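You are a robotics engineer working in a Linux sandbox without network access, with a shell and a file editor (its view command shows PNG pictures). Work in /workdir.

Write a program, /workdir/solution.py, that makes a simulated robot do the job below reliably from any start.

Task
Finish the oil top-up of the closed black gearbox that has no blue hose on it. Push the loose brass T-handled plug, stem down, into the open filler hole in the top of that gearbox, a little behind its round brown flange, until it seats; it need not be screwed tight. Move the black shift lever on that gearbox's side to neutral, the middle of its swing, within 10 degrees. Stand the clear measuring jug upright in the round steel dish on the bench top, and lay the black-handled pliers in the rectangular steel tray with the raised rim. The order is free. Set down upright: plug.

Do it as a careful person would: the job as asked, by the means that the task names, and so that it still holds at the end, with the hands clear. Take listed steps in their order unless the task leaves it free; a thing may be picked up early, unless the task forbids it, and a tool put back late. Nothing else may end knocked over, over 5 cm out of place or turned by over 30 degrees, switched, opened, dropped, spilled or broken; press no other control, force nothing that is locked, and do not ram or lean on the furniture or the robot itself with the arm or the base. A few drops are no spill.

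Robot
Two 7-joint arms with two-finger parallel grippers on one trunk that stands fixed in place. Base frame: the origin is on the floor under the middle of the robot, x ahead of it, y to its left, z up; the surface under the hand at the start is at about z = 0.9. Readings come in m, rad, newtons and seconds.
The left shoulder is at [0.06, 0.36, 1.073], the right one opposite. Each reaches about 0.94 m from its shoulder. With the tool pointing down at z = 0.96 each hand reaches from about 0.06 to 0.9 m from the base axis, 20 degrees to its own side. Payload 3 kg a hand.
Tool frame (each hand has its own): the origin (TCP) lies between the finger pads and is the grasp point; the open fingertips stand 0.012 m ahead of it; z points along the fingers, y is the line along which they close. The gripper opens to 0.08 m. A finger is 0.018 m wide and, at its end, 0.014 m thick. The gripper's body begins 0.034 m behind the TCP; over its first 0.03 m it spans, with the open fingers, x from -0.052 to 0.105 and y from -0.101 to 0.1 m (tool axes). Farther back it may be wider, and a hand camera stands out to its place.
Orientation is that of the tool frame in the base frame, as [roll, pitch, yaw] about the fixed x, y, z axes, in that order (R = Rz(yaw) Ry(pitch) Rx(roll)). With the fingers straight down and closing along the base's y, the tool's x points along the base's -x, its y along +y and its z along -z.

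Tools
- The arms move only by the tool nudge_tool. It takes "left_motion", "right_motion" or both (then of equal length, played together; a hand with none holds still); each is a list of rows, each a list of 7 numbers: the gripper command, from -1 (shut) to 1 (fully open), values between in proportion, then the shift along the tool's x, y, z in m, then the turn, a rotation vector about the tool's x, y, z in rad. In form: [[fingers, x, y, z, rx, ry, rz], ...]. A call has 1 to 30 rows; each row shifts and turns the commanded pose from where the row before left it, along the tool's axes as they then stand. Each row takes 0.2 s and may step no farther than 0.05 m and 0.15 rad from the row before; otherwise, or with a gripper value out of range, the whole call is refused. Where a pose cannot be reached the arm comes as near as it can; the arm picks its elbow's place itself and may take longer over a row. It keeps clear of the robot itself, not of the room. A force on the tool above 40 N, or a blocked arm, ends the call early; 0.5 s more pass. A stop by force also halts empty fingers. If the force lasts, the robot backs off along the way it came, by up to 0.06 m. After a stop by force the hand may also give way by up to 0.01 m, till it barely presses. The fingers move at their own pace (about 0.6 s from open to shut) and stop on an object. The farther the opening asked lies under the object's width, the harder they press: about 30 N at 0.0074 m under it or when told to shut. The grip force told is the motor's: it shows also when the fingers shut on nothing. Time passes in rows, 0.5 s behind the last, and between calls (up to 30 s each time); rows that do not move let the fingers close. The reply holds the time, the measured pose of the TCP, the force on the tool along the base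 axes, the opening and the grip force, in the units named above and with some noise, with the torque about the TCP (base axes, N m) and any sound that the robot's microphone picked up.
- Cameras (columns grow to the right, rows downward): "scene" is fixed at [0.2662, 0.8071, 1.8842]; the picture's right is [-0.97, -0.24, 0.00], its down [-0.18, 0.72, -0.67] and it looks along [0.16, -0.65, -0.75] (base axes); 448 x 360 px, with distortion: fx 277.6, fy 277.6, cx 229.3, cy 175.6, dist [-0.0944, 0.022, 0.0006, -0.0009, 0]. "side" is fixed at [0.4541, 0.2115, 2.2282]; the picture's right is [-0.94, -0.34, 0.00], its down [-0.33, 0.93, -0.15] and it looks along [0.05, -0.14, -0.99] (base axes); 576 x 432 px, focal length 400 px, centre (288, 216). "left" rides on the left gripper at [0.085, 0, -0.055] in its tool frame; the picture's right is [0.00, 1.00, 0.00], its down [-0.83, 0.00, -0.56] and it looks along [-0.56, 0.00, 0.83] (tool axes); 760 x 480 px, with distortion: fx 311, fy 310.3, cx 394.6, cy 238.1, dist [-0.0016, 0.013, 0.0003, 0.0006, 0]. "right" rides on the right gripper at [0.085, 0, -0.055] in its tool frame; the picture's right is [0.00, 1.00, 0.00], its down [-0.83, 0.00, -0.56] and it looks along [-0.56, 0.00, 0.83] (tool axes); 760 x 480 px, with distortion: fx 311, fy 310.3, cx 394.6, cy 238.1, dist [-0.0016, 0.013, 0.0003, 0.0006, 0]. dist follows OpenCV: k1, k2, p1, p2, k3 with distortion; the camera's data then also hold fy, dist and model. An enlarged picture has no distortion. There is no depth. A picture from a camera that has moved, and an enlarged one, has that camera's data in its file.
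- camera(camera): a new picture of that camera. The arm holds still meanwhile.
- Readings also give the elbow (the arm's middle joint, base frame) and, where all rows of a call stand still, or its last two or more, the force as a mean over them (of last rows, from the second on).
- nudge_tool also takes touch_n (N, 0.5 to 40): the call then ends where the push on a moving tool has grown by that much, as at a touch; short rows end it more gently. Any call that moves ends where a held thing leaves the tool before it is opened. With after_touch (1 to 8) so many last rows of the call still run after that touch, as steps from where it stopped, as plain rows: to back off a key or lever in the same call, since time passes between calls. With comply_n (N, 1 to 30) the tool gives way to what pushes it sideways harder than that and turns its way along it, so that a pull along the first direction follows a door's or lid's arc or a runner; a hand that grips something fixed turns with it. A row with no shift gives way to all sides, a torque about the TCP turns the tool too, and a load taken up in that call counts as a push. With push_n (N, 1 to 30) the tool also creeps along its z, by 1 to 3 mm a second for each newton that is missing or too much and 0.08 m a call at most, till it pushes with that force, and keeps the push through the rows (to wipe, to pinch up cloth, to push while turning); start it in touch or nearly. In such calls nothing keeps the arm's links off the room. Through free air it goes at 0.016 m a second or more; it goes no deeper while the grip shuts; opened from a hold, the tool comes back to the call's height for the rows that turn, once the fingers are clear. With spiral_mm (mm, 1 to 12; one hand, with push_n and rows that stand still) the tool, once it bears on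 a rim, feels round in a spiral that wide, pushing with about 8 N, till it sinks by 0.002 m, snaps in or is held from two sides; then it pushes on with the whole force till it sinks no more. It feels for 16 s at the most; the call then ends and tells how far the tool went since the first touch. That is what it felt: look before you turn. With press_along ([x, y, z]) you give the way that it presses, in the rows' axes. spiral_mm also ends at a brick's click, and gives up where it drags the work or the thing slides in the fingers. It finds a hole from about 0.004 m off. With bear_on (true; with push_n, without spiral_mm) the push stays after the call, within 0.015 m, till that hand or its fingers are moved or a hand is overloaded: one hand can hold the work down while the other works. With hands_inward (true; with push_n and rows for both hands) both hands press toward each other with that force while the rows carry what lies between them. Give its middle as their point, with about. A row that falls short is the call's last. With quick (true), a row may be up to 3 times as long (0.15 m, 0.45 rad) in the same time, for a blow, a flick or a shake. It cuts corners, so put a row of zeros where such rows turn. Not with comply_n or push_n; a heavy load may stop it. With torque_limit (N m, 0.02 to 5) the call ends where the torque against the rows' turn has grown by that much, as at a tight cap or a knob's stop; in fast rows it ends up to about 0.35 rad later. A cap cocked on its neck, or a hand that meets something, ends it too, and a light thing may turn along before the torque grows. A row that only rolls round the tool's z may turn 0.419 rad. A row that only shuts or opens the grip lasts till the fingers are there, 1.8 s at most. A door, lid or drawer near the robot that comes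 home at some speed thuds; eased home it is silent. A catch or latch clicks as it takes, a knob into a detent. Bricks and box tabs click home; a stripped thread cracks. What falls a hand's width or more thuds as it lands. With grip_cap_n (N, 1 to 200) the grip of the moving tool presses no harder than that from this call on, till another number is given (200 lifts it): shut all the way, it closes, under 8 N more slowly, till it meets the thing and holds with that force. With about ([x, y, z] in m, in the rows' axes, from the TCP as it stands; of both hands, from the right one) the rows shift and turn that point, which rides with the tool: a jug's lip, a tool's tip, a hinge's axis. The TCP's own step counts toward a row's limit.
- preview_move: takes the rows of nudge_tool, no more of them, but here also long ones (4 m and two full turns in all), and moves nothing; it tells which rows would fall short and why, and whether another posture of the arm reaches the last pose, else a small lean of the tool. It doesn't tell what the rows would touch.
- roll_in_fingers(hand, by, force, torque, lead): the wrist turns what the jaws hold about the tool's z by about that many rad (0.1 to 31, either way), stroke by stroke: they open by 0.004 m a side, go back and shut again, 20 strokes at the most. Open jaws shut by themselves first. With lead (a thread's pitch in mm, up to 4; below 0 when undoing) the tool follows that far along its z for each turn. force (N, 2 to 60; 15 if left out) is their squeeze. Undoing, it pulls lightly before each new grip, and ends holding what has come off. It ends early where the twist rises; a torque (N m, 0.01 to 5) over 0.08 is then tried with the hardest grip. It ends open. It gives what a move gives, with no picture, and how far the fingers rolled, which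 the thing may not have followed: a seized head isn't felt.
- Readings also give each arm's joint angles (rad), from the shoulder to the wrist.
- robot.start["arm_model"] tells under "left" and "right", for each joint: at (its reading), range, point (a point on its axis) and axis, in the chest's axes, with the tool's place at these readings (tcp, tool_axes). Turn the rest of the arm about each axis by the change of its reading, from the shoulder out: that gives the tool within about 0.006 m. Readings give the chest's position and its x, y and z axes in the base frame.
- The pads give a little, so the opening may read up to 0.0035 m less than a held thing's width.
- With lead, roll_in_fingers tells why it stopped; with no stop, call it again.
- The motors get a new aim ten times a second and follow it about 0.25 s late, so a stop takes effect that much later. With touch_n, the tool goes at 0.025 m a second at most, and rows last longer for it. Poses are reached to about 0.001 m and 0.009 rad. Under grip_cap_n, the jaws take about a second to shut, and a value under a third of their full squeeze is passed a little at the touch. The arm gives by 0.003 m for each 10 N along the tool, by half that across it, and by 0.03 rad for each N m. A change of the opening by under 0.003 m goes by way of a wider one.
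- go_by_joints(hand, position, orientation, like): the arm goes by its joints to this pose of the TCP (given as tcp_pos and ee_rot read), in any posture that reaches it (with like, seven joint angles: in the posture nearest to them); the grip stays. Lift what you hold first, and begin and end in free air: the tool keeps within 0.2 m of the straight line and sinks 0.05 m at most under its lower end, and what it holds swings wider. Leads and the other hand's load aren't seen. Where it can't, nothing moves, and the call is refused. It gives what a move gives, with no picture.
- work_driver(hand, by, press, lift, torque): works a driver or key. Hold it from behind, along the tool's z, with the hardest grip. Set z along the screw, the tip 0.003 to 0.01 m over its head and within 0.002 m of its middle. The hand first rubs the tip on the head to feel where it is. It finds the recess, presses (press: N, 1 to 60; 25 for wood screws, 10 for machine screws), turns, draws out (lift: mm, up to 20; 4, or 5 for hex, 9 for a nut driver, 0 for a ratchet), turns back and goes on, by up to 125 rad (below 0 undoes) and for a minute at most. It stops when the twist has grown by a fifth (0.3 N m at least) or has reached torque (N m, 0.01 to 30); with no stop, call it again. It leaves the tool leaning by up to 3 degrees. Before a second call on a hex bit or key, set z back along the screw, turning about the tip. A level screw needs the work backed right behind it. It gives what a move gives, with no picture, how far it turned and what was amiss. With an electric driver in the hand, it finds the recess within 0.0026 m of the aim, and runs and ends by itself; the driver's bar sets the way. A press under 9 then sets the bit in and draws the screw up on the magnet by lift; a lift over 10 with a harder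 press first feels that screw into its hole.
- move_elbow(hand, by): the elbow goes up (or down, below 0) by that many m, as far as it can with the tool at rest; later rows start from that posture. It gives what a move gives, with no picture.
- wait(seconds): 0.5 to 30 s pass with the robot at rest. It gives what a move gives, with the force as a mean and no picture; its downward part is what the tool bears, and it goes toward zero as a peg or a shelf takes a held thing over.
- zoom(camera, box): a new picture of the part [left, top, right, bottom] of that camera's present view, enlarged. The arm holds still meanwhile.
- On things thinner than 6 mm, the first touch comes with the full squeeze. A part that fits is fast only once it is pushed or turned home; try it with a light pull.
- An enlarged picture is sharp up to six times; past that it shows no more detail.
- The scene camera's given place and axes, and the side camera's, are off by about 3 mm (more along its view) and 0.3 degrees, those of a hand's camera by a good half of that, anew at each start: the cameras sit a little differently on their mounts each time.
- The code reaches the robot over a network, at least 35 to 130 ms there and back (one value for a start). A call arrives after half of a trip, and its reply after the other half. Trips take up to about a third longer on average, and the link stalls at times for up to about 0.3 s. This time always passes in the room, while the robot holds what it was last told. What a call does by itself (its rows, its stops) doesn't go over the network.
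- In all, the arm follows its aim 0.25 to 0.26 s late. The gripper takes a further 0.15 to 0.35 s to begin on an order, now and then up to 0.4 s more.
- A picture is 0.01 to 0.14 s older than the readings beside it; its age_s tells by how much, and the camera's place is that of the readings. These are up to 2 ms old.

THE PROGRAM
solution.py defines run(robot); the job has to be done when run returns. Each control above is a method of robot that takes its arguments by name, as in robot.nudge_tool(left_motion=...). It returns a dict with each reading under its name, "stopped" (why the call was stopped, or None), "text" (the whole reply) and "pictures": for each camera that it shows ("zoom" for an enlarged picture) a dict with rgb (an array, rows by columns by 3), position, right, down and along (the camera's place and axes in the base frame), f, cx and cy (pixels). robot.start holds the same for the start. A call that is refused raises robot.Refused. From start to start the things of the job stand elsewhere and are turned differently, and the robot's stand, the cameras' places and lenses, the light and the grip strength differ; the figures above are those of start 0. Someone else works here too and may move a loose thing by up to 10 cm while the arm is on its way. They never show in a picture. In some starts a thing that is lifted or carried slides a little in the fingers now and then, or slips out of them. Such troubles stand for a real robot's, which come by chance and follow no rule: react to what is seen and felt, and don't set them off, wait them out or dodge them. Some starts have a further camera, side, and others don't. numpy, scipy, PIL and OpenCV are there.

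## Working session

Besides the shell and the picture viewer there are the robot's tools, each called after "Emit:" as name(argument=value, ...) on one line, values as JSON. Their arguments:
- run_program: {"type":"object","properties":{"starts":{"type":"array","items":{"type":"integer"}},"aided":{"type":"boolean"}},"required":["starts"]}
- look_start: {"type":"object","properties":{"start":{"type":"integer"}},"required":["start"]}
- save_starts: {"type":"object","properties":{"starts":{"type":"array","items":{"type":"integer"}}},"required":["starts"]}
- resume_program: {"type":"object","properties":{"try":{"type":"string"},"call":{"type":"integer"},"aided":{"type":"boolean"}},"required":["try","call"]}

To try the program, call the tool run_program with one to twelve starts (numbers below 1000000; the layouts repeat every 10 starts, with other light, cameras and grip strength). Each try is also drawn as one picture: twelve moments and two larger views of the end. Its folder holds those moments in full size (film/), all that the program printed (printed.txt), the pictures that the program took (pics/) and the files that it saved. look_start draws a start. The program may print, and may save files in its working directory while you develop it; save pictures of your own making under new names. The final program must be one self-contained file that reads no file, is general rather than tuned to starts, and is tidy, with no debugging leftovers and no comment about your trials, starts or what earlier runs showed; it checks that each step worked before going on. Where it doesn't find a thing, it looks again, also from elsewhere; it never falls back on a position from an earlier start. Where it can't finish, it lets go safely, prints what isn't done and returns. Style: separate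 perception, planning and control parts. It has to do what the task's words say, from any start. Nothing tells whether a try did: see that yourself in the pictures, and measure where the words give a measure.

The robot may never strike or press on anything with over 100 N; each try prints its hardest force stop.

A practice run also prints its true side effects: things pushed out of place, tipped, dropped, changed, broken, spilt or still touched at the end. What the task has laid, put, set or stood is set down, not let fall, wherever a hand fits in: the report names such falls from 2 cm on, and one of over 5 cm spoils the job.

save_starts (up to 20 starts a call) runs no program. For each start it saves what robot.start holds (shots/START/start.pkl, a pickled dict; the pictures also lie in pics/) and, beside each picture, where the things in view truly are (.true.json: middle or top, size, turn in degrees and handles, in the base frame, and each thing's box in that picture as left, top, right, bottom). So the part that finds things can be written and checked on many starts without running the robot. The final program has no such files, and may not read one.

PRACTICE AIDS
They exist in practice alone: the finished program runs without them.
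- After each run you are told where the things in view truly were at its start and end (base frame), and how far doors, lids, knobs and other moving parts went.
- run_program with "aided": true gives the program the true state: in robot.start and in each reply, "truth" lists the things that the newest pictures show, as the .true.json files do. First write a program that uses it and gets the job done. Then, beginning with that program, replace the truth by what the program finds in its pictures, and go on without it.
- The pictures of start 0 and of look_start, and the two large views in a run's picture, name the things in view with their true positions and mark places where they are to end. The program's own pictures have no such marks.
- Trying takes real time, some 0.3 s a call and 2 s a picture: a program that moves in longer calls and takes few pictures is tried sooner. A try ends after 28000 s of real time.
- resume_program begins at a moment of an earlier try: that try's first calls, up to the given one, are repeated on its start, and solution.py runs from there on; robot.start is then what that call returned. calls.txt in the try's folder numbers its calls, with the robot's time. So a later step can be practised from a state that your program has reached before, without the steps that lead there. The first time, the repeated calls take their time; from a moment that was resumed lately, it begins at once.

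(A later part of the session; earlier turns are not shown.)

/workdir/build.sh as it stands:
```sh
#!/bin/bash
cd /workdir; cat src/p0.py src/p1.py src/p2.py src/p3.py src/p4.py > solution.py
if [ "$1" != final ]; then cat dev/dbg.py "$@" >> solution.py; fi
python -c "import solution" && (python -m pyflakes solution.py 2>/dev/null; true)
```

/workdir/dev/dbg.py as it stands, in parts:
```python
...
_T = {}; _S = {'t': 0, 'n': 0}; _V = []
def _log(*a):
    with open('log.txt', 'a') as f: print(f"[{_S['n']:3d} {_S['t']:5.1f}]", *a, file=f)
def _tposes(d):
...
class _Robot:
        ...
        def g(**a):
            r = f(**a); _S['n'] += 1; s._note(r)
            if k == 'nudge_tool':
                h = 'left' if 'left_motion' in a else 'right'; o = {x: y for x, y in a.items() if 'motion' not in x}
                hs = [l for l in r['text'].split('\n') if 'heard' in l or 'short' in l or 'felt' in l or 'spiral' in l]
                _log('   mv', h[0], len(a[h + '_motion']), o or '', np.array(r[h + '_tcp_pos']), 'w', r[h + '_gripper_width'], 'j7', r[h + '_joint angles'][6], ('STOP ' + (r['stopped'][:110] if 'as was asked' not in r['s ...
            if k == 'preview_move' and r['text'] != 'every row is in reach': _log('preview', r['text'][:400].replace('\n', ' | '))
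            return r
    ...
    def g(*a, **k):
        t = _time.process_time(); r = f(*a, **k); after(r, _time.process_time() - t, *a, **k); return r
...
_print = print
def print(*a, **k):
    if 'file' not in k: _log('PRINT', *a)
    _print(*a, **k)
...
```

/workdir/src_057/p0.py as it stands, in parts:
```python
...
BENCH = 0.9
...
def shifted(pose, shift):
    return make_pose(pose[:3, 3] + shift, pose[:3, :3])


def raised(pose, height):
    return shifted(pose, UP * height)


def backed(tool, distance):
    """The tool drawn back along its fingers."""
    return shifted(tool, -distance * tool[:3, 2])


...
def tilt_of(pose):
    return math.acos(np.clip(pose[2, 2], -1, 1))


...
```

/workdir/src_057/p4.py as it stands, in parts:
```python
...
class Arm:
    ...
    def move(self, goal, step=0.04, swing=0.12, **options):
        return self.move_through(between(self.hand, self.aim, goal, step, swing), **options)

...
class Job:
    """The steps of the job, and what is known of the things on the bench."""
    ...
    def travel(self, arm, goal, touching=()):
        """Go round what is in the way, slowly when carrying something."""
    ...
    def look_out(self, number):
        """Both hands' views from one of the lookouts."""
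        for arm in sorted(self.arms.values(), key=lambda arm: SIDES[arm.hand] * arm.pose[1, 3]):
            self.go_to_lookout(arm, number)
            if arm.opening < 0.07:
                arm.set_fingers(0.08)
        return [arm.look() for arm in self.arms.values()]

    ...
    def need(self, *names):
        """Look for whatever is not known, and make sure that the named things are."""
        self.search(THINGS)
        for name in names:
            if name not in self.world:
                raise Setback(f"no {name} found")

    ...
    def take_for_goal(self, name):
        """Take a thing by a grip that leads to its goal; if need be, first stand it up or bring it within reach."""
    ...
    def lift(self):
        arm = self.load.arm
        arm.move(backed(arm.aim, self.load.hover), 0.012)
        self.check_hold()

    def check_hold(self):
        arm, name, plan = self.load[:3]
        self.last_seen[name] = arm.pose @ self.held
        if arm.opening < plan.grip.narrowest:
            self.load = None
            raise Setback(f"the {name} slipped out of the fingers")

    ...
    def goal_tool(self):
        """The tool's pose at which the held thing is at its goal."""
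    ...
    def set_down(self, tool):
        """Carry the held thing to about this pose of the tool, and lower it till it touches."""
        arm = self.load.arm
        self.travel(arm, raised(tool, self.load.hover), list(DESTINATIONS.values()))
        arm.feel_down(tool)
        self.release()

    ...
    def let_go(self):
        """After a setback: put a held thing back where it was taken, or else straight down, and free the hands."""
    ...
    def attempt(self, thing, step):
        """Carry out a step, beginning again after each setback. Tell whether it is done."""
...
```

View /workdir/runs/057_start177/film.png

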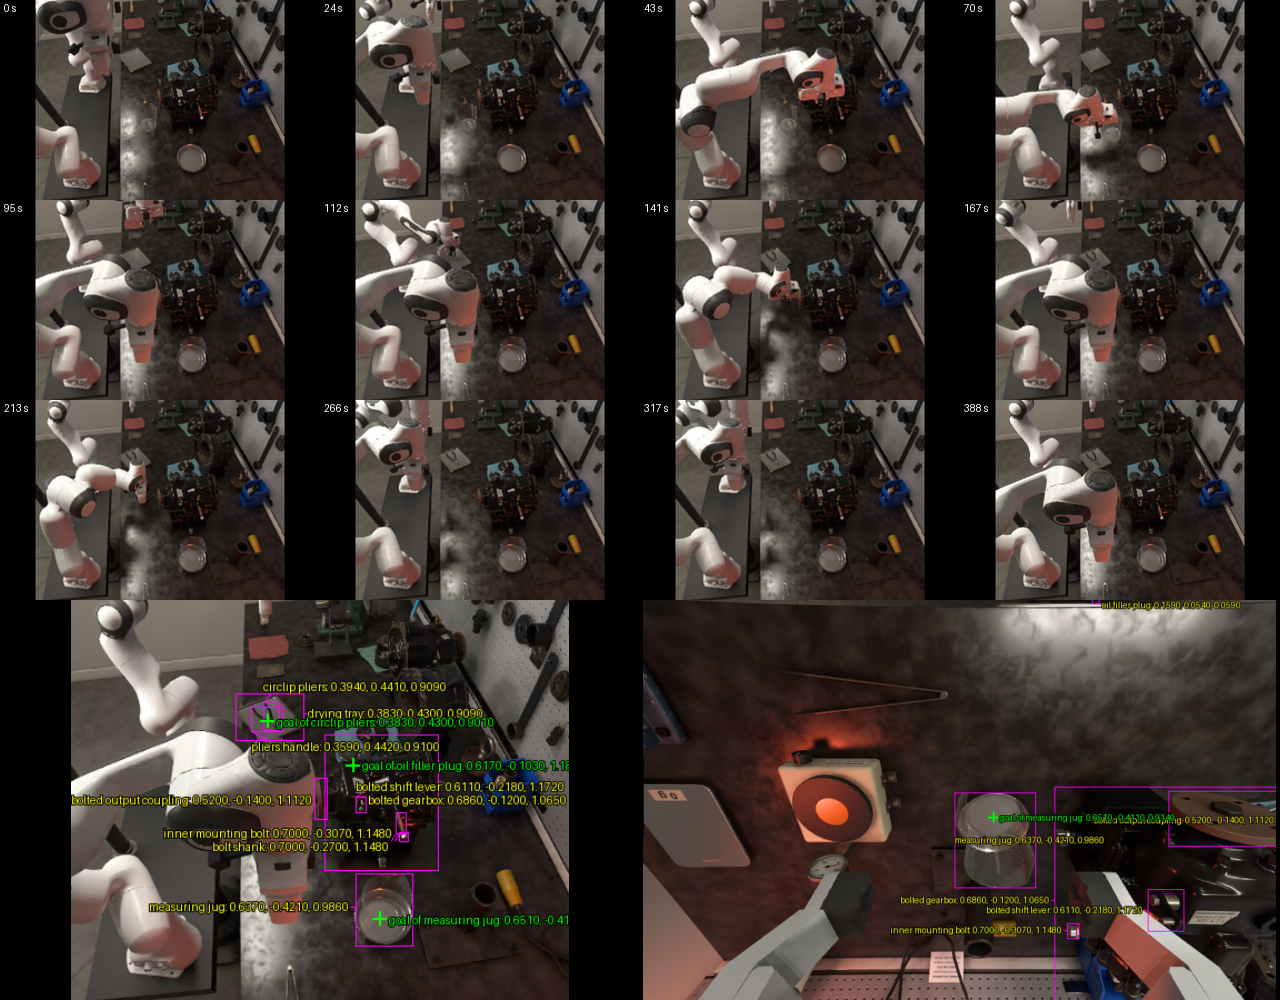

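```bash
cd /workdir && cat dev/drop.py; ls runs/057_start177/pics | sed -n '1,200p' | tr '\n' ' ' | head -c 2500; echo; python - <<'E'
import json,glob,numpy as np
for f in sorted(glob.glob('runs/057_start177/pics/*.json')):
    n=int(f.split('/')[-1][:3])
    if 80<n<150:
        c=json.load(open(f)); r,d,a=[np.array(c[k]) for k in('right','down','along')]; print(f.split('/')[-1],np.round(c['position'],3),np.round(a,2))
E
```

```text
# dev: forced drops along the carry, to practise recovery
_D = dict(thing='plug', drops=3, far=(0.02, 0.55))
ATTEMPTS = 10
_rng = np.random.default_rng()
_mv = Arm.move
_TN = {'plug': 'oil filler plug', 'jug': 'measuring jug', 'pliers': 'circlip pliers'}
def _move(s, goal, *a, **k):
    j = _S['job']; L = j.load
    if L and L.arm is s and L.name == _D['thing'] and _D['drops'] and L.plan.grip.widest < 0.02:
        if _D.get('load') is not L: _D['load'] = L; _D['left'] = _rng.uniform(*_D['far'])
        d = gap(s.aim, goal)[0]
        if d > _D['left'] or 'touch_n' in k:
            if 'touch_n' not in k:
                P = between(s.hand, s.aim, goal, 0.005, 0.05); _mv(s, P[min(len(P) - 1, int(len(P) * _D['left'] / d))], *a)
            _D['drops'] -= 1; s.set_fingers(0.014); s.stay(3); s.set_fingers(0)
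            _log('DROP at', s.pose[:3, 3]); _D['report'] = True
            j.check_hold()
        _D['left'] -= d
    return _mv(s, goal, *a, **k)
Arm.move = _move
_nd = Job.need
def _need(s, *a):
    try: _nd(s, *a)
    finally:
        if _D.pop('report', 0):
            t = _T.get(_TN[_D['thing']], {}); P = s.world.get(_D['thing'])
            _log('LIES', t.get('centre'), t.get('tilt'), t.get('yaw'), 'seen', None if P is None else (middle_of(_D['thing'], P).round(3), round(np.degrees(tilt_of(P)))), 'hole', s.world['gearbox'][:2, 3].round(3))
Job.need = _need
def _run(robot):
    job = Job(robot); th = _D['thing']
    _print('done', job.attempt(th, job.seat_plug if th == 'plug' else partial(job.move_into, th)))
    if th != 'plug': _print('stayed', job.has_stayed(th))
    for arm in job.arms.values(): job.go_to_lookout(arm)
000_left.json 000_left.png 000_right.json 000_right.png 000_scene.json 000_scene.png 000_side.json 000_side.png 003_left.json 003_left.png 004_right.json 004_right.png 005_zoom.json 005_zoom.png 006_zoom.json 006_zoom.png 008_zoom.json 008_zoom.png 009_zoom.json 009_zoom.png 010_zoom.json 010_zoom.png 011_zoom.json 011_zoom.png 013_zoom.json 013_zoom.png 015_zoom.json 015_zoom.png 016_zoom.json 016_zoom.png 017_zoom.json 017_zoom.png 018_zoom.json 018_zoom.png 020_zoom.json 020_zoom.png 021_zoom.json 021_zoom.png 025_zoom.json 025_zoom.png 038_zoom.json 038_zoom.png 043_right.json 043_right.png 045_right.json 045_right.png 049_right.json 049_right.png 053_right.json 053_right.png 063_right.json 063_right.png 073_right.json 073_right.png 079_left.json 079_left.png 081_left.json 081_left.png 085_left.json 085_left.png 093_left.json 093_left.png 101_zoom.json 101_zoom.png 109_zoom.json 109_zoom.png 111_zoom.json 111_zoom.png 115_zoom.json 115_zoom.png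 127_left.json 127_left.png 128_right.json 128_right.png 129_zoom.json 129_zoom.png 130_zoom.json 130_zoom.png 131_zoom.json 131_zoom.png 132_zoom.json 132_zoom.png 138_zoom.json 138_zoom.png 140_zoom.json 140_zoom.png 143_zoom.json 143_zoom.png 147_zoom.json 147_zoom.png 154_zoom.json 154_zoom.png 161_zoom.json 161_zoom.png 163_zoom.json 163_zoom.png 167_zoom.json 167_zoom.png 179_left.json 179_left.png 180_right.json 180_right.png 183_left.json 183_left.png 184_right.json 184_right.png 188_left.json 188_left.png 189_right.json 189_right.png 192_left.json 192_left.png 193_right.json 193_right.png 197_left.json 197_left.png 198_right.json 198_right.png 201_left.json 201_left.png 202_right.json 202_right.png 206_left.json 206_left.png 207_right.json 207_right.png 210_left.json 210_left.png 211_right.json 211_right.png 214_left.json 214_left.png 215_right.json 215_right.png 219_left.json 219_left.png 220_right.json 220_right.png 223_left.json 223_left.png 224_right.json 224_right.png 228_left.json 228_left.png 229_right.json 229_right.png 232_left.json 232_left.png 233_right.json 233_right.png 236_left.json 236_left.png 237_right.json 237_right.png 241_left.json 241_left.png 242_right.json 242_right.png 245_left.json 245_left.png 246_right.json 246_right.png 249_left.json 249_left.png 250_right.json 250_right.png 254_left.json 254_left.png 255_right.json 255_right.png 258_left.json 258_left.png 259_right.json 259_right.png 262_left.json 262_left.png 263_right.json 263_right.png 267_left.json 267_left.png 268_right.
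081_left.json [0.526 0.324 1.003] [ 0.07 -0.56 -0.83]
085_left.json [0.524 0.32  0.97 ] [ 0.09 -0.56 -0.83]
093_left.json [0.299 0.503 1.021] [ 0.36 -0.43 -0.83]
101_zoom.json [0.299 0.505 1.084] [ 0.37 -0.43 -0.83]
109_zoom.json [ 0.441 -0.089  1.096] [ 0.    0.56 -0.83]
111_zoom.json [ 0.441 -0.089  1.021] [ 0.    0.56 -0.83]
115_zoom.json [ 0.442 -0.083  0.986] [-0.    0.56 -0.83]
127_left.json [0.232 0.27  1.432] [ 0.47 -0.   -0.88]
128_right.json [ 0.23  -0.27   1.432] [ 0.48  0.   -0.88]
129_zoom.json [0.232 0.27  1.432] [ 0.47 -0.   -0.88]
130_zoom.json [0.232 0.27  1.432] [ 0.47 -0.   -0.88]
131_zoom.json [0.232 0.27  1.432] [ 0.47 -0.   -0.88]
132_zoom.json [0.232 0.27  1.432] [ 0.47 -0.   -0.88]
138_zoom.json [0.404 0.144 1.079] [ 0.05 -0.56 -0.83]
140_zoom.json [0.408 0.142 1.002] [ 0.05 -0.56 -0.83]
143_zoom.json [0.408 0.142 0.967] [ 0.05 -0.56 -0.83]
147_zoom.json [0.407 0.141 1.001] [ 0.05 -0.56 -0.83]
```

```bash
cd /workdir && grep -h "DROP at\|LIES" runs/*/log.txt | cut -c1-170 | head -90; python - <<'E'
import json,glob,numpy as np
for f in sorted(glob.glob('runs/057_start177/pics/*.json')):
    n=int(f.split('/')[-1][:3])
    if 150<n<170:
        c=json.load(open(f)); r,d,a=[np.array(c[k]) for k in('right','down','along')]; print(f.split('/')[-1],np.round(c['position'],3),np.round(a,2))
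E
```

```text
[ 38  45.1] DROP at [0.4394 0.1482 1.2395]
[ 46  53.5] LIES [0.441, 0.15, 0.918] 0 -90.0 seen (array([0.441, 0.151, 0.917]), 0) hole [0.613 0.047]
[108 130.6] DROP at [0.4087 0.1011 1.179 ]
[115 137.7] LIES [0.411, 0.101, 0.918] 0 -11.0 seen (array([0.411, 0.102, 0.917]), 0) hole [0.613 0.047]
[133 161.6] DROP at [0.5833 0.0578 1.2774]
[138 165.6] LIES [0.585, 0.057, 1.204] 0 -26.0 seen (array([0.579, 0.056, 1.206]), 0) hole [0.613 0.047]
[ 43  46.8] DROP at [0.5747 0.1193 1.2778]
[ 48  51.2] LIES [0.716, 0.285, 0.91] 112 -169.0 seen (array([0.718, 0.284, 0.91 ]), 113) hole [0.616 0.095]
[ 42  42.1] DROP at [0.391  0.1489 1.1179]
[ 52  50.5] LIES [0.304, 0.049, 0.91] 113 -158.0 seen (array([0.306, 0.05 , 0.91 ]), 113) hole [0.566 0.045]
[110 114.9] DROP at [0.3028 0.047  1.0778]
[119 122.1] LIES [0.301, 0.046, 0.918] 0 -163.0 seen (array([0.304, 0.045, 0.917]), 0) hole [0.566 0.045]
[136 143.6] DROP at [0.3532 0.0459 1.2775]
[163 165.1] LIES [0.352, -0.182, 0.915] 66 97.0 seen (array([ 0.348, -0.177,  0.914]), 73) hole [0.566 0.045]
[ 39  46.3] DROP at [0.5374 0.1103 1.2773]
[ 47  50.9] LIES [0.545, 0.408, 0.91] 113 -116.0 seen (array([0.546, 0.405, 0.91 ]), 113) hole [0.562 0.095]
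[ 56  64.8] LIES [0.421, -0.185, 0.972] 0 -128.0 seen (array([ 0.429, -0.171,  1.   ]), 0)
[105 126.1] LIES [0.443, 0.403, 0.909] 0 -81.0 seen (array([0.428, 0.399, 0.907]), 0)
[203 244.6] LIES [0.312, -0.061, 0.01] 113 38.0 seen None
[ 75 100.1] LIES [0.476, -0.346, 0.948] 86 -166.0 seen (array([ 0.497, -0.563,  1.003]), 5)
[242 383.3] LIES [0.355, 0.27, 0.909] 0 -150.0 seen (array([0.349, 0.282, 0.907]), 0)
[329 517.8] LIES [0.389, 0.1, 0.918] 0 -90.0 seen (array([0.391, 0.099, 0.917]), 0)
[370 582.8] LIES [0.388, 0.1, 0.918] 0 -91.0 seen (array([0.39 , 0.099, 0.917]), 0)
[ 67  79.4] LIES [0.382, -0.235, 0.972] 0 -2.0 seen (array([ 0.37 , -0.234,  1.   ]), 0)
[115 149.0] LIES [0.382, 0.491, 0.909] 0 0.0 seen (array([0.385, 0.478, 0.907]), 0)
[170 208.4] LIES [0.386, 0.201, 0.91] 113 -90.0 seen (array([0.389, 0.204, 0.91 ]), 113)
[252 306.9] LIES [0.37, 0.225, 0.918] 0 -156.0 seen (array([0.372, 0.227, 0.917]), 0)
[ 59  68.6] LIES [0.575, -0.317, 0.948] 86 99.0 seen (array([ 0.566, -0.637,  1.   ]), 0)
[258 365.9] LIES [0.541, 0.211, 0.914] 15 -94.0 seen None
[551 748.8] LIES [0.44, 0.0, 0.918] 0 -90.0 seen (array([0.442, 0.002, 0.917]), 0)
[599 815.6] LIES [0.49, -0.021, 0.91] 113 -68.0 seen (array([ 0.49, -0.02,  0.91]), 113)
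[ 91 111.3] LIES [0.451, -0.132, 0.986] 0 101.0 seen (array([ 0.461, -0.145,  1.006]), 3)
[168 218.1] LIES [0.43, 0.503, 0.909] 0 -77.0 seen (array([0.416, 0.502, 0.907]), 0)
[222 276.6] LIES [0.439, 0.2, 0.918] 0 -90.0 seen (array([0.44 , 0.201, 0.917]), 0)
[248 307.6] LIES [0.438, 0.2, 0.918] 0 -91.0 seen (array([0.438, 0.201, 0.917]), 0)
[ 47  71.2] LIES 0 {'name': 'circlip pliers', 'centre': [0.416, 0.556, 0.918], 'size': [0.18, 0.054, 0.014], 'yaw': -126.0, 'tilt': 8, 'foot_top_z': [0.897, 0.938]}
[269 384.7] LIES 1 {'name': 'circlip pliers', 'centre': [0.586, 0.299, 0.905], 'size': [0.18, 0.054, 0.014], 'yaw': -109.0, 'tilt': 1, 'foot_top_z': [0.898, 0.913]}
[574 843.1] LIES 2 {'name': 'circlip pliers', 'centre': [0.451, 0.291, 0.905], 'size': [0.18, 0.054, 0.014], 'yaw': -118.0, 'tilt': 0, 'foot_top_z': [0.898, 0.912]}
[996 1428.2] LIES 3 {'name': 'circlip pliers', 'centre': [0.488, 0.285, 0.905], 'size': [0.18, 0.054, 0.014], 'yaw': -140.0, 'tilt': 0, 'foot_top_z': [0.898, 0.912]}
[1421 1945.1] LIES 4 {'name': 'circlip pliers', 'centre': [0.487, 0.287, 0.905], 'size': [0.18, 0.054, 0.014], 'yaw': -139.0, 'tilt': 0, 'foot_top_z': [0.898, 0.912]}
[ 40  61.8] LIES 0 {'name': 'circlip pliers', 'centre': [0.409, 0.335, 0.919], 'size': [0.18, 0.054, 0.014], 'yaw': -47.0, 'tilt': 10, 'foot_top_z': [0.897, 0.941]}
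[108 145.4] LIES 1 {'name': 'circlip pliers', 'centre': [0.383, 0.343, 0.906], 'size': [0.18, 0.054, 0.014], 'yaw': 21.0, 'tilt': 27, 'foot_top_z': [0.876, 0.937]}
[222 290.2] LIES 2 {'name': 'circlip pliers', 'centre': [0.366, 0.159, 0.925], 'size': [0.18, 0.054, 0.014], 'yaw': -8.0, 'tilt': 12, 'foot_top_z': [0.898, 0.951]}
[302 387.8] LIES 3 {'name': 'circlip pliers', 'centre': [0.346, 0.263, 0.923], 'size': [0.18, 0.054, 0.014], 'yaw': -115.0, 'tilt': 0, 'foot_top_z': [0.916, 0.931]}
[357 458.3] LIES 4 {'name': 'circlip pliers', 'centre': [0.419, 0.323, 0.922], 'size': [0.18, 0.054, 0.014], 'yaw': -101.0, 'tilt': 11, 'foot_top_z': [0.898, 0.946]}
[ 43  63.6] LIES 0 {'name': 'circlip pliers', 'centre': [0.451, 0.522, 0.922], 'size': [0.18, 0.054, 0.014], 'yaw': -105.0, 'tilt': 12, 'foot_top_z': [0.897, 0.948]}
[158 213.3] LIES 1 {'name': 'circlip pliers', 'centre': [0.317, 0.456, 0.909], 'size': [0.18, 0.054, 0.014], 'yaw': 177.0, 'tilt': 0, 'foot_top_z': [0.902, 0.916]}
[211 279.7] LIES 2 {'name': 'circlip pliers', 'centre': [0.42, 0.586, 0.917], 'size': [0.18, 0.054, 0.014], 'yaw': -84.0, 'tilt': 8, 'foot_top_z': [0.897, 0.937]}
[268 353.7] LIES 3 {'name': 'circlip pliers', 'centre': [0.422, 0.489, 0.918], 'size': [0.18, 0.054, 0.014], 'yaw': 71.0, 'tilt': 15, 'foot_top_z': [0.901, 0.936]}
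[322 421.4] LIES 4 {'name': 'circlip pliers', 'centre': [0.427, 0.509, 0.923], 'size': [0.18, 0.054, 0.014], 'yaw': -134.0, 'tilt': 0, 'foot_top_z': [0.916, 0.93]}
[ 47  75.3] LIES 0 {'name': 'circlip pliers', 'centre': [0.416, 0.557, 0.918], 'size': [0.18, 0.054, 0.014], 'yaw': -126.0, 'tilt': 8, 'foot_top_z': [0.897, 0.938]}
[102 163.7] LIES 1 {'name': 'circlip pliers', 'centre': [0.421, 0.286, 0.912], 'size': [0.18, 0.054, 0.014], 'yaw': 24.0, 'tilt': 5, 'foot_top_z': [0.898, 0.927]}
[158 244.5] LIES 2 {'name': 'circlip pliers', 'centre': [0.426, 0.323, 0.916], 'size': [0.18, 0.054, 0.014], 'yaw': 19.0, 'tilt': 14, 'foot_top_z': [0.901, 0.931]}
[231 357.1] LIES 3 {'name': 'circlip pliers', 'centre': [0.449, 0.49, 0.918], 'size': [0.18, 0.054, 0.014], 'yaw': -113.0, 'tilt': 7, 'foot_top_z': [0.899, 0.937]}
[286 441.0] LIES 4 {'name': 'circlip pliers', 'centre': [0.451, 0.266, 0.916], 'size': [0.18, 0.054, 0.014], 'yaw': -128.0, 'tilt': 13, 'foot_top_z': [0.889, 0.943]}
[ 37  62.3] LIES 0 {'name': 'circlip pliers', 'centre': [0.571, 0.219, 0.905], 'size': [0.18, 0.054, 0.014], 'yaw': -90.0, 'tilt': 0, 'foot_top_z': [0.898, 0.912]}
[ 92 139.2] LIES 1 {'name': 'circlip pliers', 'centre': [0.408, 0.336, 0.918], 'size': [0.18, 0.054, 0.014], 'yaw': -47.0, 'tilt': 10, 'foot_top_z': [0.897, 0.94]}
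[156 249.2] LIES 2 {'name': 'circlip pliers', 'centre': [0.384, 0.345, 0.906], 'size': [0.18, 0.054, 0.014], 'yaw': 17.0, 'tilt': 26, 'foot_top_z': [0.877, 0.936]}
[218 344.2] LIES 3 {'name': 'circlip pliers', 'centre': [0.333, 0.276, 0.924], 'size': [0.18, 0.054, 0.014], 'yaw': -115.0, 'tilt': 18, 'foot_top_z': [0.899, 0.949]}
[331 681.9] LIES 4 {'name': 'circlip pliers', 'centre': [0.333, 0.276, 0.924], 'size': [0.18, 0.054, 0.014], 'yaw': -115.0, 'tilt': 18, 'foot_top_z': [0.899, 0.949]}
[ 49  75.8] LIES 0 {'name': 'circlip pliers', 'centre': [0.446, 0.353, 0.915], 'size': [0.18, 0.054, 0.014], 'yaw': -127.0, 'tilt': 13, 'foot_top_z': [0.889, 0.941]}
[ 97 150.4] LIES 1 {'name': 'circlip pliers', 'centre': [0.396, 0.513, 0.909], 'size': [0.18, 0.054, 0.014], 'yaw': -69.0, 'tilt': 0, 'foot_top_z': [0.902, 0.916]}
[150 233.5] LIES 2 {'name': 'circlip pliers', 'centre': [0.468, 0.43, 0.923], 'size': [0.18, 0.054, 0.014], 'yaw': -118.0, 'tilt': 14, 'foot_top_z': [0.903, 0.943]}
[250 419.5] LIES 3 {'name': 'circlip pliers', 'centre': [0.395, 0.38, 0.924], 'size': [0.18, 0.054, 0.014], 'yaw': -175.0, 'tilt': 14, 'foot_top_z': [0.903, 0.944]}
[348 579.8] LIES 4 {'name': 'circlip pliers', 'centre': [0.332, 0.551, 0.924], 'size': [0.18, 0.054, 0.014], 'yaw': -98.0, 'tilt': 20, 'foot_top_z': [0.899, 0.949]}
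[ 40  54.8] LIES 0 {'name': 'circlip pliers', 'centre': [0.535, 0.313, 0.905], 'size': [0.18, 0.054, 0.014], 'yaw': -88.0, 'tilt': 0, 'foot_top_z': [0.898, 0.912]}
[ 95 137.1] LIES 1 {'name': 'circlip pliers', 'centre': [0.403, 0.393, 0.926], 'size': [0.18, 0.054, 0.014], 'yaw': 43.0, 'tilt': 12, 'foot_top_z': [0.903, 0.95]}
[148 220.4] LIES 2 {'name': 'circlip pliers', 'centre': [0.411, 0.348, 0.923], 'size': [0.18, 0.054, 0.014], 'yaw': -164.0, 'tilt': 0, 'foot_top_z': [0.915, 0.931]}
[203 306.1] LIES 3 {'name': 'circlip pliers', 'centre': [0.385, 0.415, 0.906], 'size': [0.18, 0.054, 0.014], 'yaw': 44.0, 'tilt': 26, 'foot_top_z': [0.877, 0.936]}
[ 41  61.8] LIES 0 {'name': 'circlip pliers', 'centre': [0.556, 0.369, 0.905], 'size': [0.18, 0.054, 0.014], 'yaw': -113.0, 'tilt': 0, 'foot_top_z': [0.898, 0.912]}
[ 87 129.4] LIES 1 {'name': 'circlip pliers', 'centre': [0.423, 0.513, 0.909], 'size': [0.18, 0.054, 0.014], 'yaw': -76.0, 'tilt': 0, 'foot_top_z': [0.902, 0.916]}
[139 205.5] LIES 2 {'name': 'circlip pliers', 'centre': [0.492, 0.512, 0.919], 'size': [0.18, 0.054, 0.014], 'yaw': -80.0, 'tilt': 19, 'foot_top_z': [0.9, 0.939]}
[216 341.4] LIES 3 {'name': 'circlip pliers', 'centre': [0.475, 0.549, 0.916], 'size': [0.18, 0.054, 0.014], 'yaw': 105.0, 'tilt': 14, 'foot_top_z': [0.901, 0.931]}
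[ 48  68.2] LIES 0 {'name': 'circlip pliers', 'centre': [0.448, 0.346, 0.912], 'size': [0.18, 0.054, 0.014], 'yaw': -89.0, 'tilt': 23, 'foot_top_z': [0.894, 0.93]}
[104 161.6] LIES 1 {'name': 'circlip pliers', 'centre': [0.352, 0.321, 0.917], 'size': [0.18, 0.054, 0.014], 'yaw': -168.0, 'tilt': 8, 'foot_top_z': [0.897, 0.936]}
[166 252.3] LIES 2 {'name': 'circlip pliers', 'centre': [0.415, 0.312, 0.912], 'size': [0.18, 0.054, 0.014], 'yaw': -177.0, 'tilt': 23, 'foot_top_z': [0.894, 0.931]}
[332 518.7] LIES 3 {'name': 'circlip pliers', 'centre': [0.444, 0.509, 0.923], 'size': [0.18, 0.054, 0.014], 'yaw': 75.0, 'tilt': 29, 'foot_top_z': [0.903, 0.943]}
[ 48  78.0] LIES 0 {'name': 'circlip pliers', 'centre': [0.402, 0.393, 0.926], 'size': [0.18, 0.054, 0.014], 'yaw': 44.0, 'tilt': 12, 'foot_top_z': [0.903, 0.95]}
[101 171.1] LIES 1 {'name': 'circlip pliers', 'centre': [0.416, 0.358, 0.923], 'size': [0.18, 0.054, 0.014], 'yaw': -165.0, 'tilt': 0, 'foot_top_z': [0.916, 0.93]}
[155 257.7] LIES 2 {'name': 'circlip pliers', 'centre': [0.389, 0.422, 0.906], 'size': [0.18, 0.054, 0.014], 'yaw': 44.0, 'tilt': 27, 'foot_top_z': [0.876, 0.936]}
[230 397.0] LIES 3 {'name': 'circlip pliers', 'centre': [0.374, 0.24, 0.909], 'size': [0.18, 0.054, 0.014], 'yaw': 12.0, 'tilt': 0, 'foot_top_z': [0.902, 0.916]}
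[ 49  76.0] LIES 0 {'name': 'circlip pliers', 'centre': [0.475, 0.449, 0.925], 'size': [0.18, 0.054, 0.014], 'yaw': 86.0, 'tilt': 20, 'foot_top_z': [0.899, 0.951]}
[118 193.4] LIES 1 {'name': 'circlip pliers', 'centre': [0.424, 0.367, 0.918], 'size': [0.18, 0.054, 0.014], 'yaw': -19.0, 'tilt': 24, 'foot_top_z': [0.895, 0.94]}
[169 267.6] LIES 2 {'name': 'circlip pliers', 'centre': [0.445, 0.587, 0.916], 'size': [0.18, 0.054, 0.014], 'yaw': -18.0, 'tilt': 17, 'foot_top_z': [0.896, 0.935]}
[247 391.1] LIES 3 {'name': 'circlip pliers', 'centre': [0.415, 0.424, 0.919], 'size': [0.18, 0.054, 0.014], 'yaw': -26.0, 'tilt': 6, 'foot_top_z': [0.902, 0.936]}
[ 48  67.1] LIES 0 {'name': 'circlip pliers', 'centre': [0.446, 0.345, 0.912], 'size': [0.18, 0.054, 0.014], 'yaw': -88.0, 'tilt': 23, 'foot_top_z': [0.894, 0.93]}
[103 152.6] LIES 1 {'name': 'circlip pliers', 'centre': [0.409, 0.341, 0.922], 'size': [0.18, 0.054, 0.014], 'yaw': -28.0, 'tilt': 13, 'foot_top_z': [0.901, 0.944]}
[166 257.8] LIES 2 {'name': 'circlip pliers', 'centre': [0.426, 0.443, 0.916], 'size': [0.18, 0.054, 0.014], 'yaw': -72.0, 'tilt': 4, 'foot_top_z': [0.902, 0.93]}
[220 342.5] LIES 3 {'name': 'circlip pliers', 'centre': [0.415, 0.311, 0.914], 'size': [0.18, 0.054, 0.014], 'yaw': -176.0, 'tilt': 18, 'foot_top_z': [0.896, 0.931]}
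[ 59  79.3] LIES 0 {'name': 'circlip pliers', 'centre': [0.473, 0.365, 0.906], 'size': [0.18, 0.054, 0.014], 'yaw': -134.0, 'tilt': 28, 'foot_top_z': [0.875, 0.938]}
154_zoom.json [0.408 0.134 1.107] [ 0.05 -0.56 -0.83]
161_zoom.json [0.331 0.04  1.098] [ 0.56  0.04 -0.83]
163_zoom.json [0.331 0.042 1.023] [ 0.56  0.04 -0.83]
167_zoom.json [0.333 0.042 0.987] [ 0.56  0.03 -0.83]
```

```bash
cd /workdir && cat > dev/pslip.py <<'E'
# dev: carry the plug up and down over its home till it slips; record where it ends
_C = dict(squeeze=[200], rounds=8, legs=30, at=(-0.177, 0.104), deeper=0.0)
_fg = firm_grips
def firm_grips(name):
    return [g._replace(squeeze=_C['now'], tool=backed(g.tool, -_C['deeper'])) if name == 'plug' else g for g in _fg(name)]
def run(robot):
    out = []
    try:
        R = _Robot(robot); job = Job(R); _C['now'] = 200
        job.world.update({k: v for k, v in _tposes(_T).items() if k != 'filler'})
        for k in range(_C['rounds']):
            _C['now'] = _C['squeeze'][k % len(_C['squeeze'])]; job.failed_grips.clear(); st = {}
            def step():
                job.need('plug'); job.take_for_goal('plug'); job.lift(); a = st['a'] = job.load.arm
                tool = job.goal_tool(); g = job.world['gearbox'][:2, 3]
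                A = shifted(a.aim, [*(g + _C['at'] - (a.aim @ job.held)[:2, 3]), 0]); job.travel(a, A); B = raised(A, 0.29)
                st['tilt'] = np.degrees(tilt_of(a.pose @ job.held)); st['lean'] = 180 - np.degrees(tilt_of(a.pose))
                try:
                    for st['leg'] in range(_C['legs']):
                        a.move(A if st['leg'] % 2 else B, 0.022, 0.1); job.check_hold()
                    job.set_down(raised(A, -0.06)); st['none'] = True
                except Setback:
                    st['at'] = (a.pose @ job.held)[:3, 3]; job.load = None
            if not job.attempt('plug', step): out.append('NOT TAKEN'); break
            if 'none' in st: out.append(f"sq{_C['now']} no slip"); continue
            R.wait(seconds=2); job.let_go(); job.world.pop('plug', None); _T.pop('oil filler plug', None); job.look_out(0); R.camera(camera='scene'); t = _T.get('oil filler plug')
            out.append(f"sq{_C['now']} leg{st['leg']} h{100 * (st['at'][2] - BENCH):.0f} lean{st['lean']:.0f} " + (f"d({100 * (t['centre'][0] - st['at'][0]):.0f},{100 * (t['centre'][1] - st['at'][1]):.0f}) t{t['tilt']} z{t['centre'][2]:.2f}" if t else 'UNSEEN'))
            _log('SLIP', out[-1])
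            if t and t['centre'][2] < 0.85: break
    except Exception: _log(_tb.format_exc()); _print(_tb.format_exc()[-300:])
    _print('RES', '; '.join(out))
print = lambda *a, **k: _print(*a, **k) if 'file' in k else _log('PRINT', *a)
E
./build.sh dev/pslip.py
```

```text
(no output)
```

Emit:
run_program(starts=[175,177,178,167], aided=true)

```text
start 175: the program ran to its end; ended at 417 s after 291 calls; force stops 0; side effects: gearbox b/cap tipped; picture: runs/058_start175/film.png
truly, at the start (base frame, m): oil filler plug middle [0.44, 0.2, 0.918], turned -90.0 degrees; bolted gearbox middle [0.686, 0.08, 1.065], turned 90.0 degrees; bolted shift lever middle [0.615, -0.018, 1.171], turned to 31.9 degrees (shut -32.0, open 32.0); measuring jug middle [0.44, -0.122, 0.972], turned 98.0 degrees; parts dish top [0.665, -0.194, 0.914], turned -163.0 degrees; circlip pliers middle [0.572, 0.419, 0.905], turned -90.0 degrees; drying tray top [0.41, 0.505, 0.901], turned 96.0 degrees; bolted output coupling middle [0.52, 0.06, 1.112], turned to 0.0 degrees (shut 0.0, open 360.0)
truly, at the end (base frame, m): oil filler plug middle [0.623, 0.17, 0.91], turned -84.0 degrees; bolted gearbox middle [0.686, 0.08, 1.065], turned 90.0 degrees; bolted shift lever middle [0.615, -0.018, 1.171], turned to 31.9 degrees (shut -32.0, open 32.0); measuring jug middle [0.44, -0.122, 0.972], turned 98.0 degrees; parts dish top [0.665, -0.194, 0.914], turned -163.0 degrees; circlip pliers middle [0.572, 0.419, 0.905], turned -90.0 degrees; drying tray top [0.41, 0.505, 0.901], turned 96.0 degrees; outer mounting bolt middle [0.7, 0.283, 1.149], turned to 0.0 degrees (shut 0.0, open 9474.0); bolt shank middle [0.7, 0.256, 1.149], slid to 0.0 (shut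 0.0, open 0.042); gauge needle middle [0.68, -0.51, 1.032], turned to 26.9 degrees (shut 0.0, open 270.0); heater dial middle [0.505, -0.568, 0.936], turned to 0.0 degrees (shut 0.0, open 90.0); steel tongs middle [0.415, -0.436, 0.908], turned -90.0 degrees; drying tray middle [0.41, 0.505, 0.909], turned 96.0 degrees; pliers handle middle [0.542, 0.437, 0.906], turned to -0.0 degrees (shut 0.0, open 14.0)
truly, parts that move: bolted shift lever turns from -32 (shut) to 32 (open) degrees: 31.9 at the start, 31.9 to 31.9 on the way, 31.9 at the end; bolted output coupling turns from 0 (shut) to 360 (open) degrees: 0 at the start, 0 to 0 on the way, 0 at the end; heater dial turns from 0 (shut) to 90 (open) degrees: 0 at the start, 0 to 0 on the way, 0 at the end; bolt shank slides from 0 (shut) to 42 (open) mm: 0 at the start, 0 to 0 on the way, 0 at the end; pliers handle turns from 0 (shut) to 14 (open) degrees: -0 at the start, -0 to -0 on the way, -0 at the end; outer mounting bolt turns from 0 (shut) to 9474 (open) degrees: 0 at the start, 0 to 0 on the way, 0 at the end; bolt shank slides from 0 (shut) to 63 (open) mm: 0 at the start, 0 to 0 on the way, 0 at the end; inner mounting bolt turns from 0 (shut) to 14283 (open) degrees: 0 at the start, 0 to 0 on the way, 0 at the end
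RES sq200 leg4 h30 lean0 d(2,-17) t113 z0.91; sq200 leg0 h29 lean0 d(19,-3) t113 z0.91; NOT TAKEN

start 177: the program ran to its end; ended at 1377 s after 850 calls; force stops 1, the hardest at 40 N; side effects: none; picture: runs/058_start177/film.png
truly, at the start (base frame, m): oil filler plug middle [0.44, 0.0, 0.918], turned -90.0 degrees; bolted gearbox middle [0.686, -0.12, 1.065], turned 90.0 degrees; bolted shift lever middle [0.615, -0.218, 1.171], turned to 31.9 degrees (shut -32.0, open 32.0); measuring jug middle [0.444, -0.181, 0.972], turned -77.0 degrees; parts dish top [0.651, -0.411, 0.914], turned 127.0 degrees; circlip pliers middle [0.572, 0.219, 0.905], turned -90.0 degrees; drying tray top [0.383, 0.43, 0.901], turned 116.0 degrees; bolted output coupling middle [0.52, -0.14, 1.112], turned to 0.0 degrees (shut 0.0, open 360.0)
truly, at the end (base frame, m): oil filler plug middle [0.438, 0.002, 0.918], turned -86.0 degrees; bolted gearbox middle [0.686, -0.12, 1.065], turned 90.0 degrees; bolted shift lever middle [0.615, -0.218, 1.171], turned to 31.9 degrees (shut -32.0, open 32.0); measuring jug middle [0.454, -0.188, 0.972], turned -92.0 degrees; parts dish top [0.651, -0.411, 0.914], turned 127.0 degrees; circlip pliers middle [0.572, 0.219, 0.905], turned -90.0 degrees; drying tray top [0.383, 0.43, 0.901], turned 116.0 degrees; bolted output coupling middle [0.52, -0.14, 1.112], turned to 0.0 degrees (shut 0.0, open 360.0); bolt shank middle [0.7, -0.27, 1.148], slid to 0.0 (shut 0.0, open 0.063); inner mounting bolt middle [0.7, -0.307, 1.148], turned to 0.0 degrees (shut 0.0, open 14283.0)
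truly, parts that move: bolted shift lever turns from -32 (shut) to 32 (open) degrees: 31.9 at the start, 31.9 to 31.9 on the way, 31.9 at the end; bolted output coupling turns from 0 (shut) to 360 (open) degrees: 0 at the start, 0 to 0 on the way, 0 at the end; inner mounting bolt turns from 0 (shut) to 14283 (open) degrees: 0 at the start, 0 to 0 on the way, 0 at the end; bolt shank slides from 0 (shut) to 63 (open) mm: 0 at the start, 0 to 0 on the way, 0 at the end; bolt shank slides from 0 (shut) to 42 (open) mm: 0 at the start, 0 to 0 on the way, 0 at the end; outer mounting bolt turns from 0 (shut) to 9474 (open) degrees: 0 at the start, 0 to 0 on the way, 0 at the end; pliers handle turns from 0 (shut) to 14 (open) degrees: -0 at the start, -0 to -0 on the way, -0 at the end; spanners drawer slides from 0 (shut) to 400 (open) mm: 0 at the start, 0 to 0 on the way, 0 at the end
RES sq200 leg15 h17 lean11 d(5,4) t113 z0.91; sq200 leg0 h9 lean0 d(-4,-3) t113 z0.91; sq200 leg7 h8 lean0 d(-12,4) t73 z0.92; sq200 leg0 h32 lean11 d(20,2) t113 z0.91; sq200 leg3 h16 lean0 d(-2,4) t73 z0.92; sq200 leg9 h6 lean0 d(5,8) t113 z0.91; sq200 leg6 h30 lean0 d(-6,1) t113 z0.91; sq200 leg6 h35 lean0 d(-0,0) t0 z0.92

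start 178: the program ran to its end; ended at 1016 s after 619 calls; force stops 0; side effects: gearbox b/cap tipped; picture: runs/058_start178/film.png
truly, at the start (base frame, m): oil filler plug middle [0.39, 0.2, 0.918], turned -90.0 degrees; bolted gearbox middle [0.636, 0.08, 1.065], turned 90.0 degrees; bolted shift lever middle [0.565, -0.018, 1.171], turned to 31.9 degrees (shut -32.0, open 32.0); measuring jug middle [0.318, -0.184, 0.972], turned 169.0 degrees; parts dish top [0.622, -0.226, 0.914], turned 16.0 degrees; circlip pliers middle [0.522, 0.419, 0.905], turned -90.0 degrees; drying tray top [0.318, 0.469, 0.901], turned 172.0 degrees; bolt shank middle [0.65, -0.07, 1.148], slid to 0.0 (shut 0.0, open 0.063); inner mounting bolt middle [0.65, -0.107, 1.148], turned to 0.0 degrees (shut 0.0, open 14283.0); bolted output coupling middle [0.47, 0.06, 1.112], turned to 0.0 degrees (shut 0.0, open 360.0); bolt shank middle [0.65, 0.257, 1.149], slid to 0.0 (shut 0.0, open 0.042); outer mounting bolt middle [0.65, 0.283, 1.149], turned to 0.0 degrees (shut 0.0, open 9474.0); clutch spring middle [0.812, 0.347, 1.189], turned -82.0 degrees; clutch spring middle [0.815, 0.325, 1.165], turned -82.0 degrees; bolted input shaft middle [0.796, 0.06, 1.112], turned to 0.0 degrees (shut 0.0, open 360.0); clutch spring middle [0.817, 0.315, 1.142], turned -82.0 degrees
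truly, at the end (base frame, m): oil filler plug middle [0.304, 0.365, 0.915], turned -163.0 degrees; bolted gearbox middle [0.636, 0.08, 1.065], turned 90.0 degrees; bolted shift lever middle [0.565, -0.018, 1.171], turned to 31.9 degrees (shut -32.0, open 32.0); measuring jug middle [0.318, -0.184, 0.972], turned 169.0 degrees; parts dish top [0.622, -0.226, 0.914], turned 16.0 degrees; circlip pliers middle [0.521, 0.42, 0.905], turned -91.0 degrees; drying tray top [0.318, 0.469, 0.901], turned 172.0 degrees; outer mounting bolt middle [0.65, 0.283, 1.149], turned to 0.0 degrees (shut 0.0, open 9474.0); bolt shank middle [0.65, 0.257, 1.149], slid to 0.0 (shut 0.0, open 0.042); gauge needle middle [0.63, -0.51, 1.032], turned to 26.9 degrees (shut 0.0, open 270.0); clutch spring middle [0.8, 0.437, 1.195], turned -82.0 degrees; clutch spring middle [0.796, 0.463, 1.174], turned -82.0 degrees; heater dial middle [0.455, -0.568, 0.936], turned to 0.0 degrees (shut 0.0, open 90.0); clutch spring middle [0.794, 0.476, 1.15], turned -82.0 degrees; steel tongs middle [0.365, -0.436, 0.908], turned -90.0 degrees; pliers handle middle [0.492, 0.439, 0.906], turned to -0.0 degrees (shut 0.0, open 14.0)
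truly, parts that move: bolted shift lever turns from -32 (shut) to 32 (open) degrees: 31.9 at the start, 31.9 to 31.9 on the way, 31.9 at the end; bolt shank slides from 0 (shut) to 63 (open) mm: 0 at the start, 0 to 0 on the way, 0 at the end; inner mounting bolt turns from 0 (shut) to 14283 (open) degrees: 0 at the start, 0 to 0 on the way, 0 at the end; bolted output coupling turns from 0 (shut) to 360 (open) degrees: 0 at the start, 0 to 0 on the way, 0 at the end; bolt shank slides from 0 (shut) to 42 (open) mm: 0 at the start, 0 to 0 on the way, 0 at the end; outer mounting bolt turns from 0 (shut) to 9474 (open) degrees: 0 at the start, 0 to 0 on the way, 0 at the end; bolted input shaft turns from 0 (shut) to 360 (open) degrees: 0 at the start, 0 to 0 on the way, 0 at the end; gauge needle turns from 0 (shut) to 270 (open) degrees: 26.9 at the start, 26.9 to 26.9 on the way, 26.9 at the end
RES sq200 leg4 h27 lean0 d(-4,3) t113 z0.91; sq200 leg4 h28 lean0 d(8,13) t113 z0.91; sq200 leg1 h6 lean0 d(-2,5) t113 z0.91; sq200 leg0 h23 lean0 d(-2,2) t113 z0.91; sq200 leg4 h23 lean0 d(0,-1) t0 z0.92; sq200 leg7 h21 lean0 d(-9,16) t73 z0.92; NOT TAKEN

start 167: the program ran to its end; ended at 778 s after 484 calls; force stops 1, the hardest at 40 N; side effects: gearbox b/cap tipped; picture: runs/058_start167/film.png
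truly, at the start (base frame, m): oil filler plug middle [0.44, 0.0, 0.918], turned -90.0 degrees; bolted gearbox middle [0.686, -0.12, 1.065], turned 90.0 degrees; bolted shift lever middle [0.615, -0.217, 1.171], turned to 31.9 degrees (shut -32.0, open 32.0); measuring jug middle [0.444, -0.181, 0.972], turned -77.0 degrees; parts dish top [0.651, -0.411, 0.914], turned 127.0 degrees; circlip pliers middle [0.571, 0.219, 0.905], turned -90.0 degrees; drying tray top [0.383, 0.43, 0.901], turned 116.0 degrees; bolted output coupling middle [0.52, -0.14, 1.112], turned to 0.0 degrees (shut 0.0, open 360.0); outer mounting bolt middle [0.7, 0.083, 1.149], turned to 0.0 degrees (shut 0.0, open 9474.0); bolt shank middle [0.7, 0.057, 1.149], slid to 0.0 (shut 0.0, open 0.042)
truly, at the end (base frame, m): oil filler plug middle [0.577, -0.043, 0.91], turned -74.0 degrees; bolted gearbox middle [0.686, -0.12, 1.065], turned 90.0 degrees; bolted shift lever middle [0.615, -0.217, 1.171], turned to 31.9 degrees (shut -32.0, open 32.0); measuring jug middle [0.445, -0.184, 0.972], turned -77.0 degrees; parts dish top [0.651, -0.411, 0.914], turned 127.0 degrees; circlip pliers middle [0.571, 0.219, 0.905], turned -90.0 degrees; drying tray top [0.383, 0.43, 0.901], turned 116.0 degrees; inner mounting bolt middle [0.7, -0.307, 1.148], turned to 0.0 degrees (shut 0.0, open 14283.0); bolt shank middle [0.7, -0.27, 1.148], slid to 0.0 (shut 0.0, open 0.063); bolted output coupling middle [0.52, -0.14, 1.112], turned to 0.0 degrees (shut 0.0, open 360.0); drying tray middle [0.383, 0.43, 0.909], turned 116.0 degrees
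truly, parts that move: bolted shift lever turns from -32 (shut) to 32 (open) degrees: 31.9 at the start, 31.9 to 31.9 on the way, 31.9 at the end; bolted output coupling turns from 0 (shut) to 360 (open) degrees: 0 at the start, 0 to 0 on the way, 0 at the end; outer mounting bolt turns from 0 (shut) to 9474 (open) degrees: 0 at the start, 0 to 0 on the way, 0 at the end; bolt shank slides from 0 (shut) to 42 (open) mm: 0 at the start, 0 to 0 on the way, 0 at the end; pliers handle turns from 0 (shut) to 14 (open) degrees: -0 at the start, -0 to -0 on the way, -0 at the end; bolt shank slides from 0 (shut) to 63 (open) mm: 0 at the start, 0 to 0 on the way, 0 at the end; inner mounting bolt turns from 0 (shut) to 14283 (open) degrees: 0 at the start, 0 to 0 on the way, 0 at the end; spanners drawer slides from 0 (shut) to 400 (open) mm: 0 at the start, 0 to 0 on the way, 0 at the end
RES sq200 leg0 h19 lean12 d(5,-2) t113 z0.91; sq200 leg20 h35 lean0 d(5,-4) t113 z0.91; sq200 leg0 h32 lean11 d(-14,-15) t113 z0.91; sq200 leg6 h35 lean11 d(14,-4) t113 z0.91; NOT TAKEN
```

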